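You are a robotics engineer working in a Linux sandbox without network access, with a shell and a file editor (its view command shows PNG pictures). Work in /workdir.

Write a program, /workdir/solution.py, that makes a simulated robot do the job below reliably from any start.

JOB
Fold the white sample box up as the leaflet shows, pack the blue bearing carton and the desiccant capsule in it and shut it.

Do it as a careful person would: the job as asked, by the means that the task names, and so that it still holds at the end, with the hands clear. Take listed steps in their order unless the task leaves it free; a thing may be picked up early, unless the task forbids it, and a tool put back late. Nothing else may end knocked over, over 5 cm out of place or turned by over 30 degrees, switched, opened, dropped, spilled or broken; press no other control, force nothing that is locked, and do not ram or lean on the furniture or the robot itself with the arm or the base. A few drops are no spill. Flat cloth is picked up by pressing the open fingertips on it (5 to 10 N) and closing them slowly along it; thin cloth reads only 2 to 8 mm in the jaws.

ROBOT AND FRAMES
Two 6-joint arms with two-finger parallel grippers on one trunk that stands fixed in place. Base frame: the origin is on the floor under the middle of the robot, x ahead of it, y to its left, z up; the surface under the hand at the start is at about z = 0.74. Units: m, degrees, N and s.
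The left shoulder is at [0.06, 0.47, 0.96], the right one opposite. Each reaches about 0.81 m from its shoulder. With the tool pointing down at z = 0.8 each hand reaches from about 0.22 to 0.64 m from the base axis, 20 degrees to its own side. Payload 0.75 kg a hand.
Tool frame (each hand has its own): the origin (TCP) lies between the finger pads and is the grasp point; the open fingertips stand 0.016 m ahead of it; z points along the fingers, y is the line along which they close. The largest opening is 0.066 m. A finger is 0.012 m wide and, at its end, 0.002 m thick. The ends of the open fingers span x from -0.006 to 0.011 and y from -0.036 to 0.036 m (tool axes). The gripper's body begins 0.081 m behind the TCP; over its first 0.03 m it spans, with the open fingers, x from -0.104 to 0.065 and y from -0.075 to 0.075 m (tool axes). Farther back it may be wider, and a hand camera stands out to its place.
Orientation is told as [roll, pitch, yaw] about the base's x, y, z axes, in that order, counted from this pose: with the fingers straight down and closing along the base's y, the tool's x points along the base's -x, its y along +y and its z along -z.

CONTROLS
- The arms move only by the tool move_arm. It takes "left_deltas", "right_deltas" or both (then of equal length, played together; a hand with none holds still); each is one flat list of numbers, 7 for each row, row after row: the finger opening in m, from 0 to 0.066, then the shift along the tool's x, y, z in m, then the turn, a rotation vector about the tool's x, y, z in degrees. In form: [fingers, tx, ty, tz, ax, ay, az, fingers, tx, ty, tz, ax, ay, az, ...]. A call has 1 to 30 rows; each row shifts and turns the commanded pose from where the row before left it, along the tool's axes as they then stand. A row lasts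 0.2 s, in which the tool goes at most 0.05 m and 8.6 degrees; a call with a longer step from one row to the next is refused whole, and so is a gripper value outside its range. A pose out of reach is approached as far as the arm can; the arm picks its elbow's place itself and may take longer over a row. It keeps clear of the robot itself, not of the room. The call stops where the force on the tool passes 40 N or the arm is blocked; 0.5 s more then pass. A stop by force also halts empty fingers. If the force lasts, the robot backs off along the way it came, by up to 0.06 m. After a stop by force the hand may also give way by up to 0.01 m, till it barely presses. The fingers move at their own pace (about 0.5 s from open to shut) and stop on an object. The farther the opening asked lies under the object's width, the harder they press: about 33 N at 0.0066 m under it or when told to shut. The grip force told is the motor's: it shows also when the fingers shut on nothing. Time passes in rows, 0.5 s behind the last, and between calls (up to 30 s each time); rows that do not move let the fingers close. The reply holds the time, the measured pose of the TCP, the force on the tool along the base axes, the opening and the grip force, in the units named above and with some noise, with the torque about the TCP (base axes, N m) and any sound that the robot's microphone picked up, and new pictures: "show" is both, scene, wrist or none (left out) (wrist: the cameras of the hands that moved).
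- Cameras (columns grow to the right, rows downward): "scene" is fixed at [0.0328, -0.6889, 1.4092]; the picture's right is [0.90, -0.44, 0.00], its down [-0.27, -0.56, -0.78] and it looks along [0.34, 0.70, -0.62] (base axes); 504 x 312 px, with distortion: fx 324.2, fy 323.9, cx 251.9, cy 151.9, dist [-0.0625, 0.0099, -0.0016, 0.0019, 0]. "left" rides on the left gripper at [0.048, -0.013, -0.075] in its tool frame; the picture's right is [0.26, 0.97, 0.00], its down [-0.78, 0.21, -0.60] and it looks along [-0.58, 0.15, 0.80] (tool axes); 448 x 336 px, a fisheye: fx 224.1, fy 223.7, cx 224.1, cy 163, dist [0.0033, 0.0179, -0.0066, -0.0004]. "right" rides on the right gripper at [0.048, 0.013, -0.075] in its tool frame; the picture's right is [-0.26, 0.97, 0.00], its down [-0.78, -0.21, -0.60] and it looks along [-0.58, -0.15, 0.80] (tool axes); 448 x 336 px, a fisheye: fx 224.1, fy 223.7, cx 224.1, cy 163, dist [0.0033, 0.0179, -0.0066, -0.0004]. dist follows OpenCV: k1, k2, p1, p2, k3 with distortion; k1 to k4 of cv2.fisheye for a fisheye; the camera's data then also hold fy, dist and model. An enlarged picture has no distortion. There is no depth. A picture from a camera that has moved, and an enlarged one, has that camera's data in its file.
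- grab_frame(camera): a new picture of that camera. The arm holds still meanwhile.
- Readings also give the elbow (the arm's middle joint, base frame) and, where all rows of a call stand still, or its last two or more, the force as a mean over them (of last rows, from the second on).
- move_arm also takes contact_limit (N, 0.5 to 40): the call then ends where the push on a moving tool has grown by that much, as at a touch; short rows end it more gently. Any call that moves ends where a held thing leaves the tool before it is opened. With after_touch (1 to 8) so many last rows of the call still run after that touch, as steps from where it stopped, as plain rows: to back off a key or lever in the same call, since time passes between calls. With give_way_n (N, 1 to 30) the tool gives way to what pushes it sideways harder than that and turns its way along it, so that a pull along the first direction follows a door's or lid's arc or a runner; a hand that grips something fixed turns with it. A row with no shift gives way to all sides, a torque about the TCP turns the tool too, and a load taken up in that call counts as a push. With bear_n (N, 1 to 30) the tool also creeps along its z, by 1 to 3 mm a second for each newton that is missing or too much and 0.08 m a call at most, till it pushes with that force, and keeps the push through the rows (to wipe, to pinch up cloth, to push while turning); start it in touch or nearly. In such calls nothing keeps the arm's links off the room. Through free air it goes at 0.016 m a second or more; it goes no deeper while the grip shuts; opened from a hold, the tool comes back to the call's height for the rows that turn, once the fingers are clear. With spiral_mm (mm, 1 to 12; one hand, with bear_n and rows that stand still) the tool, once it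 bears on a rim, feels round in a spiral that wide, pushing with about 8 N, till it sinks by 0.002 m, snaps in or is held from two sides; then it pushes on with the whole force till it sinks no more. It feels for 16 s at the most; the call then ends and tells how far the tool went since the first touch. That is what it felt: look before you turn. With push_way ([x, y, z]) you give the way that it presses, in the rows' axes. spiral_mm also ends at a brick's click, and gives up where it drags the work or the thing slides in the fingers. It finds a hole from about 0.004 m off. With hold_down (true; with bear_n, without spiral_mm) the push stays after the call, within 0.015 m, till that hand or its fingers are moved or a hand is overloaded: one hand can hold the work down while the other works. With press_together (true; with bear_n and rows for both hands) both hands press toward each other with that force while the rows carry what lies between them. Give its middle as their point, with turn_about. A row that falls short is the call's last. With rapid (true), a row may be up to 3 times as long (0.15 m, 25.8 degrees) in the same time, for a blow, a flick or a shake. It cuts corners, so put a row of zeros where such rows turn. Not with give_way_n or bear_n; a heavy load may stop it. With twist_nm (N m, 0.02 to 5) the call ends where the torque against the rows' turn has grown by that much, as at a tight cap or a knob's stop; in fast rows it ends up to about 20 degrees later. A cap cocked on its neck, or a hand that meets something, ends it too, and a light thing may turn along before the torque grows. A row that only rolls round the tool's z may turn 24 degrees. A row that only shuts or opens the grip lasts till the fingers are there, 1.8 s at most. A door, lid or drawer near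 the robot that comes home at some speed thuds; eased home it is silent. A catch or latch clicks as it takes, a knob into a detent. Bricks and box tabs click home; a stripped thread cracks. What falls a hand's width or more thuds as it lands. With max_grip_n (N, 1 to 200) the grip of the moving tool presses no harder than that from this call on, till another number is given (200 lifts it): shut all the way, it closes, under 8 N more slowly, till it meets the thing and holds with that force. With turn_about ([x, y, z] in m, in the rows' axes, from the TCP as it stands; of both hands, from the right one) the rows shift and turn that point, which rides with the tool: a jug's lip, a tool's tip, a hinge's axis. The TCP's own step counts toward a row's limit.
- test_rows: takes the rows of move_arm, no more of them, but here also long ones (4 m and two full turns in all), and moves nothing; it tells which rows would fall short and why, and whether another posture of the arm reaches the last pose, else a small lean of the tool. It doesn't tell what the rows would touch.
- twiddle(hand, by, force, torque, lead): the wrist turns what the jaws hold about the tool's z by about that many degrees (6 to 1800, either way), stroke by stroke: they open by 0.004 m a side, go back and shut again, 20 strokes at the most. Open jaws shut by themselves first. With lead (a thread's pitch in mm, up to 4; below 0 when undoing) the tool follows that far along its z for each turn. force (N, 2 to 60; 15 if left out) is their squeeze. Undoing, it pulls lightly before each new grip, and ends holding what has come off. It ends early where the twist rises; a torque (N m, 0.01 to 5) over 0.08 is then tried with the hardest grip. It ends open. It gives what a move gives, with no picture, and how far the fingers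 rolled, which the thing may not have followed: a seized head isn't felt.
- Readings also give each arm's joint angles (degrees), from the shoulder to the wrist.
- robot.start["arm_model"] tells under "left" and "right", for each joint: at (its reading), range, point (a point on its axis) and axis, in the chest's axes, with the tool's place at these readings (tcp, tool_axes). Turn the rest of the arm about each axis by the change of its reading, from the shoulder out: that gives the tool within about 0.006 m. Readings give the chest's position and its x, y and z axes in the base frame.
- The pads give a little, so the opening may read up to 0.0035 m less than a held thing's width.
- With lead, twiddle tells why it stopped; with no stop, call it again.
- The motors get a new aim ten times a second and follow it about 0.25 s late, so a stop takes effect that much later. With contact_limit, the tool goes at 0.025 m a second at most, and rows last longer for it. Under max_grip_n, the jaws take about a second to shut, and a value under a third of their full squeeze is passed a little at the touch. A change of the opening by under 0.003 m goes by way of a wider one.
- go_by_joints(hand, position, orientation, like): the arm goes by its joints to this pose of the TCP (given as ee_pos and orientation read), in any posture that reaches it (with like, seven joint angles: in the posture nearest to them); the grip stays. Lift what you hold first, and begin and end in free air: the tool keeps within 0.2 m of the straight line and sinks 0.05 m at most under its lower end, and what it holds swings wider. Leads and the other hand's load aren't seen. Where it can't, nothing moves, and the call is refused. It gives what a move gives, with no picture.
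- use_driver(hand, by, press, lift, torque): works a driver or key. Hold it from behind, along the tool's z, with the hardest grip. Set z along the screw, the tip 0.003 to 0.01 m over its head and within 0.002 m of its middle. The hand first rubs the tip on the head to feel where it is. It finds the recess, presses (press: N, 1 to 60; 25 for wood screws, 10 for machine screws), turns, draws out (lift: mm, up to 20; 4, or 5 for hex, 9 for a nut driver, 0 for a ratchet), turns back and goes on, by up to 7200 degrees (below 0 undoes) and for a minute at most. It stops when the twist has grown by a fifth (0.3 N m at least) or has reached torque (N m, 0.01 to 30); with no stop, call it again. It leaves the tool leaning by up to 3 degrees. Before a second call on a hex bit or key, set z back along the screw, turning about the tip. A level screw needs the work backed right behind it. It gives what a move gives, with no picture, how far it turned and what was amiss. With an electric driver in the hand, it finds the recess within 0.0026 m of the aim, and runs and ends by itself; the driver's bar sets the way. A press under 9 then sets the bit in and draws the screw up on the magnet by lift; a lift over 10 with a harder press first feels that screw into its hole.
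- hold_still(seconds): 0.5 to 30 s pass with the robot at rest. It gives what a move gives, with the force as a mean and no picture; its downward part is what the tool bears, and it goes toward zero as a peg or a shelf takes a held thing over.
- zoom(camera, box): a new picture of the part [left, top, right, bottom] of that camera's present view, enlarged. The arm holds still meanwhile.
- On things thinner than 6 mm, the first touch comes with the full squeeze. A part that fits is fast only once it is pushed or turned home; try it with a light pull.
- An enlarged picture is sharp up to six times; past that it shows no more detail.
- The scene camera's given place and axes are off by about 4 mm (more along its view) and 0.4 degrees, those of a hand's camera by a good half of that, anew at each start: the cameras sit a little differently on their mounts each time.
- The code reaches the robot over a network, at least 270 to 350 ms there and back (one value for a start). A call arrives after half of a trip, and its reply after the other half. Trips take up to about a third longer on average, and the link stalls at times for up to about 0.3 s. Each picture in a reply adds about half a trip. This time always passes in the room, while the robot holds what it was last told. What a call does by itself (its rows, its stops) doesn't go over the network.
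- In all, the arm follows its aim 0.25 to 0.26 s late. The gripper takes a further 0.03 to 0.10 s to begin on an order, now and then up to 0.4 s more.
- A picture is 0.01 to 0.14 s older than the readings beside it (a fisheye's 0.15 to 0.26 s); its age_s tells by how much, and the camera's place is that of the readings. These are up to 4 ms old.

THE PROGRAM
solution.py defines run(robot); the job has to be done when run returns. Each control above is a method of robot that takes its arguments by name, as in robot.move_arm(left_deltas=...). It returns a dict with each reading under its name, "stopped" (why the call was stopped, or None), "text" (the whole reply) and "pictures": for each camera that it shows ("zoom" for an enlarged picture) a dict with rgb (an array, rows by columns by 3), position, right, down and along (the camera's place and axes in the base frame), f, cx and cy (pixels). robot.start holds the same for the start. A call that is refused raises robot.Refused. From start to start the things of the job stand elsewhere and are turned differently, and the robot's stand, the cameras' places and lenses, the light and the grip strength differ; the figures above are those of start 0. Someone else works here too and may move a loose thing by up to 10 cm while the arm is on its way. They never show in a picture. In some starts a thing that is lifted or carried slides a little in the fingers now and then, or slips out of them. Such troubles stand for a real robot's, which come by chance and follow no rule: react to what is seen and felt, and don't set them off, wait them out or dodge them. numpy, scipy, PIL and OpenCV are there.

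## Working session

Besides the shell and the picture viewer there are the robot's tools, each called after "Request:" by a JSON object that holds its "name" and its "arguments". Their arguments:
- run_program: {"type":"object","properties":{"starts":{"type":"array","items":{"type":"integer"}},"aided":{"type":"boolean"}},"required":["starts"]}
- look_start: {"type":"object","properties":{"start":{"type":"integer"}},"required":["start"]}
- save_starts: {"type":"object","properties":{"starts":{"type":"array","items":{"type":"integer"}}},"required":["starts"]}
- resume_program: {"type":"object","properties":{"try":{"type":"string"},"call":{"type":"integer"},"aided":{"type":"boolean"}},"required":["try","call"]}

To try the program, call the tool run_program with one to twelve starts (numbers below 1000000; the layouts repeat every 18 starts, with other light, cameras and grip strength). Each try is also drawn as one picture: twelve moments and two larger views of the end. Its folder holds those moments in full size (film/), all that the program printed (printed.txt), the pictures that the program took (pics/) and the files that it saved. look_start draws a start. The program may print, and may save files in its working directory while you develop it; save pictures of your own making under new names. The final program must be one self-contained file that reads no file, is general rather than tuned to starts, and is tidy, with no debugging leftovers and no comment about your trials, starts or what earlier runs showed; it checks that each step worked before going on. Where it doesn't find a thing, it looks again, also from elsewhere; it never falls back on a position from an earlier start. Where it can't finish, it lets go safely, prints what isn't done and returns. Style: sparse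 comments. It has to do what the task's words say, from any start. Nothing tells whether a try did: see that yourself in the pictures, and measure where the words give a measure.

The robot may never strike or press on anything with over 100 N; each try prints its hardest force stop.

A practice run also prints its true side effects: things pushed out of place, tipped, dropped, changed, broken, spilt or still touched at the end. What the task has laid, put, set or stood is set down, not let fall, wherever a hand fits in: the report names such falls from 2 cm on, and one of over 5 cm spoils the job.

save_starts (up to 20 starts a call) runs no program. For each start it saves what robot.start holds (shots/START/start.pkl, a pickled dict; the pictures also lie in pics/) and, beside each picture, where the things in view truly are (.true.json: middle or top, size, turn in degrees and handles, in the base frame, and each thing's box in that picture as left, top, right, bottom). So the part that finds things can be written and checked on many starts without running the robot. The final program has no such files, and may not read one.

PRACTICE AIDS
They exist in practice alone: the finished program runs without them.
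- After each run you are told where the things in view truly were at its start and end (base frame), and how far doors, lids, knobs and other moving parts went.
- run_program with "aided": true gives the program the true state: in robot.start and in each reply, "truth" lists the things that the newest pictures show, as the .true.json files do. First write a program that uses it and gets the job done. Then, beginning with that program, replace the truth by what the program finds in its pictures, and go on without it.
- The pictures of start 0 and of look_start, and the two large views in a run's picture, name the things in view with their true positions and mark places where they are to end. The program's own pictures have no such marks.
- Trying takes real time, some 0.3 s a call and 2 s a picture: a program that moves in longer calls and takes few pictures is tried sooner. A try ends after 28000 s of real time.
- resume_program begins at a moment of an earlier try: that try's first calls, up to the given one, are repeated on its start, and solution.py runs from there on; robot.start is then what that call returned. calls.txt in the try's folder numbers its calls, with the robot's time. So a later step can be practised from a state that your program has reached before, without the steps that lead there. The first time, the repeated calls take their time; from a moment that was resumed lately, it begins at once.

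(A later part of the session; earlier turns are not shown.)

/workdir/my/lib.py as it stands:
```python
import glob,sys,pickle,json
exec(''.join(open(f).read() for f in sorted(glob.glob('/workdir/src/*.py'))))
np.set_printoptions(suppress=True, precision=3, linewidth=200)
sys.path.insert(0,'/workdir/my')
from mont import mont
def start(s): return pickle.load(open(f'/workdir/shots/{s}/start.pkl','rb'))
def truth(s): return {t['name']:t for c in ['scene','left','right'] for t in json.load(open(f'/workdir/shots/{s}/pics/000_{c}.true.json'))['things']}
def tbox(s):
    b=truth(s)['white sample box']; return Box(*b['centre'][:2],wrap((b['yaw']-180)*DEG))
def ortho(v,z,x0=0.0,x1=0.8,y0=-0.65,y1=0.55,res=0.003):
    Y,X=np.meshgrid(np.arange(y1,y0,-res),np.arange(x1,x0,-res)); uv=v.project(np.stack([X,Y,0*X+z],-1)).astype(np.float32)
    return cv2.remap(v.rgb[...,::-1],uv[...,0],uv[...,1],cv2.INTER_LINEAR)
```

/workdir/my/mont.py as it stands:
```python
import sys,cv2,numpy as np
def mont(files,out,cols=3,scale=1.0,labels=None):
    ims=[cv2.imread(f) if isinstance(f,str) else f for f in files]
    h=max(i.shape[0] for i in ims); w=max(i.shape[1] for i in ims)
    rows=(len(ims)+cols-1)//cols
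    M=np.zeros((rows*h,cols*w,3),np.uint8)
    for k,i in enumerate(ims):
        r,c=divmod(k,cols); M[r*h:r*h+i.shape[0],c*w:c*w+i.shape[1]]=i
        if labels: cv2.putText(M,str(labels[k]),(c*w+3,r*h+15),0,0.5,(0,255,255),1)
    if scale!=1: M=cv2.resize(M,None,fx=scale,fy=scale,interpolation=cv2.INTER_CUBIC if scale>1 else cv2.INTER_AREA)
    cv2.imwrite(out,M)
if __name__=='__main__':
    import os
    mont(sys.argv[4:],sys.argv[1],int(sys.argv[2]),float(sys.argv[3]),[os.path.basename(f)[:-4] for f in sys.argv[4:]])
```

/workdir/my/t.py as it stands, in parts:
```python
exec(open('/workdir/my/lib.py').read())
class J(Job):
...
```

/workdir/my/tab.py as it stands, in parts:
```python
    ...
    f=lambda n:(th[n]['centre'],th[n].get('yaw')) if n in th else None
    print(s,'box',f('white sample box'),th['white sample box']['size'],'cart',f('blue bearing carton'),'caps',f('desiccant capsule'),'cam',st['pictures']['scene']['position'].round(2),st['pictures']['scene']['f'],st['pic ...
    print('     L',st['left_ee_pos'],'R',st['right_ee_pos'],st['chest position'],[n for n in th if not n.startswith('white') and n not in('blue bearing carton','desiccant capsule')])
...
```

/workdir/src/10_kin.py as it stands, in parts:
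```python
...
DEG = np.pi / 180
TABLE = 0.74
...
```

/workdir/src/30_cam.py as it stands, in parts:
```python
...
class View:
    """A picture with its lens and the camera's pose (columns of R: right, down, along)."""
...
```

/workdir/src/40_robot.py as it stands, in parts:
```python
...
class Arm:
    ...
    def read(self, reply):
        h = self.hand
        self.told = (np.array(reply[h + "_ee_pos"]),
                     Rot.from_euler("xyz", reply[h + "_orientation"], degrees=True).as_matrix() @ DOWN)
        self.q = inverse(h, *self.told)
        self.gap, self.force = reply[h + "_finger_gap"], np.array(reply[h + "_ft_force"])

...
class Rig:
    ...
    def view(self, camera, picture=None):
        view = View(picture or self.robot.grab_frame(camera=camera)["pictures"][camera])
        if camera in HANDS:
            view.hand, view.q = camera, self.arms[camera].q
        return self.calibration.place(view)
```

View /workdir/my/m.png

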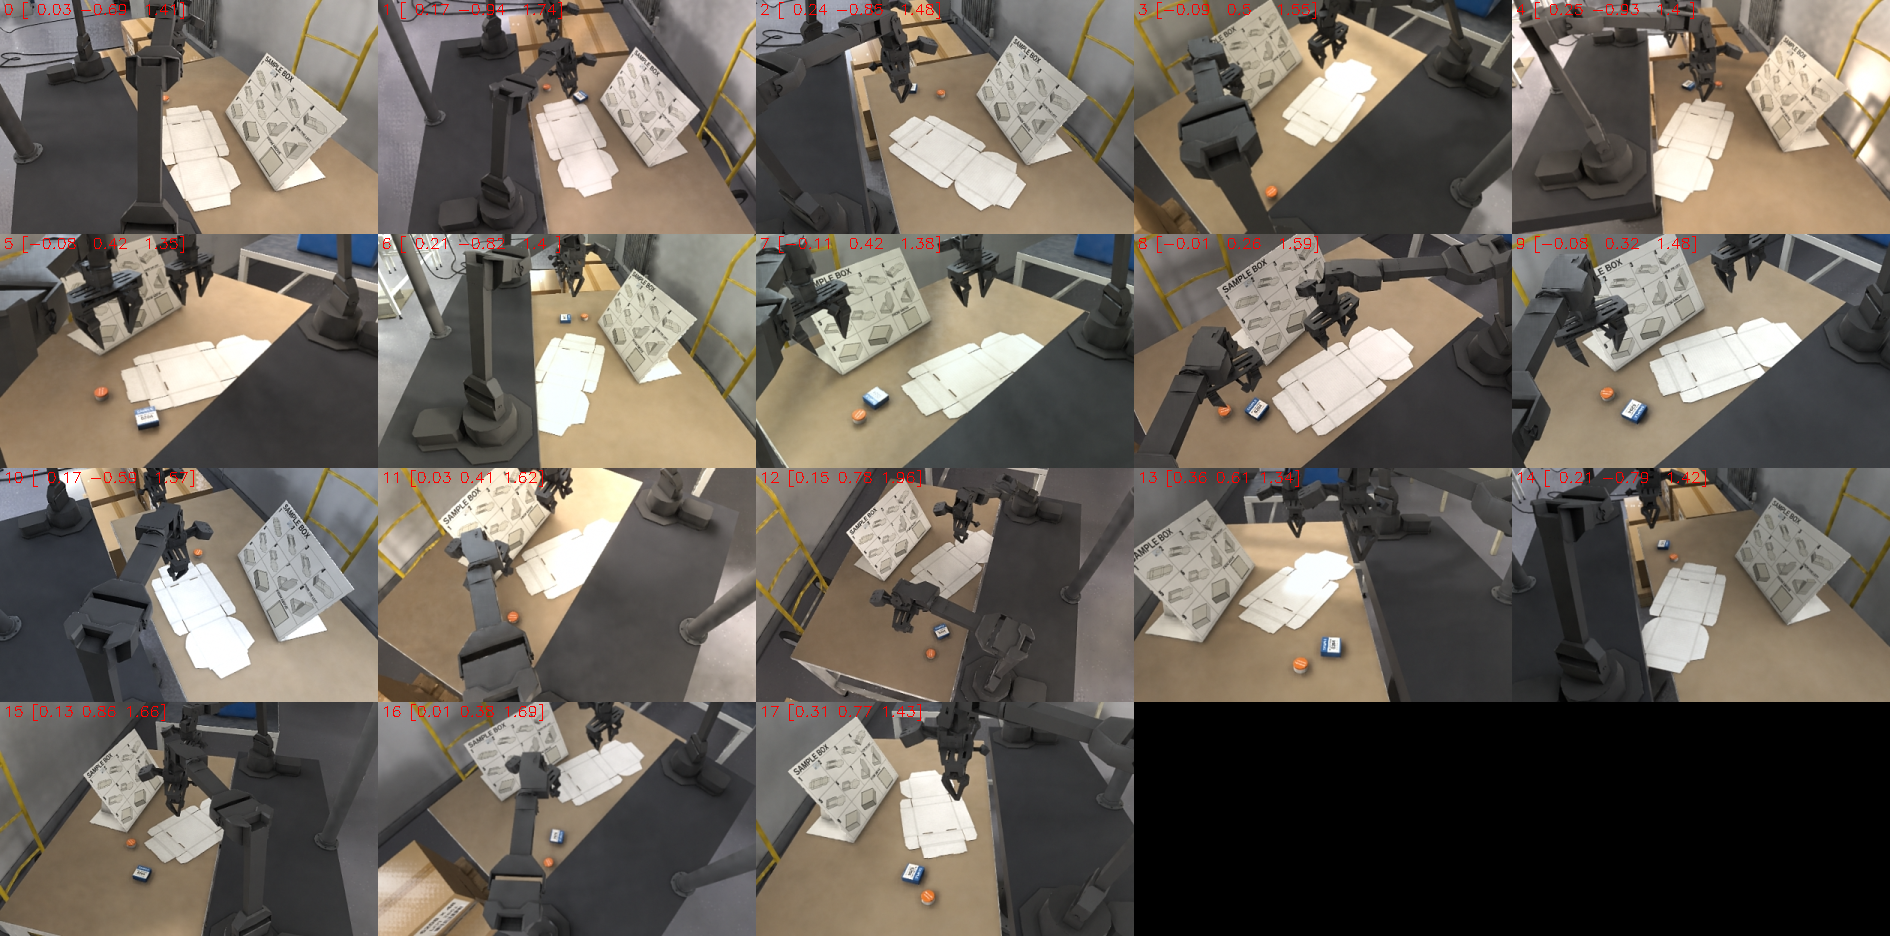

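```bash
cd /workdir && python3 - <<'E'
exec(open('my/lib.py').read())
ims=[]
for s in range(18):
    T=truth(s); b=tbox(s); f=lambda n:(f"{T[n]['centre'][0]:.3f} {T[n]['centre'][1]:.3f} {T[n]['yaw']:5.0f}" if n in T else '-')
    print(s,f"box {b.x:.3f} {b.y:.3f} {b.yaw/DEG:4.0f} | carton",f('blue bearing carton'),'| caps',f('desiccant capsule'),'| leaf',f('leaflet'))
    v=View(start(s)['pictures']['scene']); im=ortho(v,TABLE,0.1,0.8,-0.5,0.55,0.003)
    P=lambda x,y:(int((0.55-y)/.003),int((0.8-x)/.003))
    for x in (.2,.3,.4,.5,.6):
        for y in (.1,.2,.3,.4): cv2.circle(im,P(x,y),1,(255,0,0),-1)
    cv2.putText(im,str(s),(3,14),0,.5,(0,0,255),2); ims.append(im)
print(truth(0)['blue bearing carton'],truth(0)['desiccant capsule'])
mont(ims,'my/m.png',5)
E
```

```text
0 box 0.343 -0.057  -14 | carton 0.365 0.347    60 | caps 0.341 0.203    69 | leaf -
1 box 0.351 -0.089    8 | carton 0.442 0.104   -62 | caps 0.291 0.199   -21 | leaf -
2 box 0.443 -0.219   31 | carton 0.440 0.159    68 | caps 0.557 0.073   -76 | leaf -
3 box 0.365 -0.040    9 | carton 0.420 0.308  -102 | caps 0.245 0.352    86 | leaf -
4 box 0.359 -0.254  -28 | carton 0.365 0.045  -134 | caps 0.511 0.024   -44 | leaf -
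5 box 0.361 -0.112  -30 | carton 0.315 0.097  -123 | caps 0.471 0.118   140 | leaf -
6 box 0.322 -0.153  -24 | carton 0.342 0.157   -97 | caps 0.440 0.158  -120 | leaf 0.622 -0.083   -83
7 box 0.332 -0.121  -11 | carton 0.445 0.132     4 | caps 0.420 0.204   108 | leaf -
8 box 0.344 -0.081   -4 | carton 0.422 0.155   -72 | caps 0.478 0.235    71 | leaf -
9 box 0.366 -0.135  -20 | carton 0.373 0.156   111 | caps 0.474 0.181  -137 | leaf -
10 box 0.420 -0.074    0 | carton 0.415 0.257    99 | caps 0.535 0.115  -140 | leaf -
11 box 0.308 -0.089  -31 | carton 0.284 0.296   -74 | caps 0.350 0.212    27 | leaf 0.589 -0.087   -91
12 box 0.367 -0.054  -31 | carton 0.301 0.276  -140 | caps 0.316 0.385   101 | leaf -
13 box 0.436 -0.171  -34 | carton 0.316 0.087   -97 | caps 0.398 0.146   -26 | leaf -
14 box 0.380 -0.131  -30 | carton 0.344 0.221  -110 | caps 0.368 0.104  -147 | leaf -
15 box 0.328 -0.040  -37 | carton 0.450 0.221   174 | caps 0.543 0.084   -35 | leaf -
16 box 0.397 -0.188  -16 | carton 0.284 0.148   122 | caps 0.231 0.255   -20 | leaf -
17 box 0.396 0.010   15 | carton 0.440 0.274    77 | caps 0.388 0.353   138 | leaf -
{'name': 'blue bearing carton', 'centre': [0.365, 0.347, 0.75], 'size': [0.053, 0.053, 0.02], 'yaw': 60.0, 'tilt': 0, 'foot_top_z': [0.74, 0.76], 'box': [383, 56, 421, 97]} {'name': 'desiccant capsule', 'centre': [0.341, 0.203, 0.75], 'size': [0.037, 0.037, 0.02], 'yaw': 69.0, 'tilt': 0, 'foot_top_z': [0.74, 0.76], 'box': [335, 59, 359, 83]}
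```

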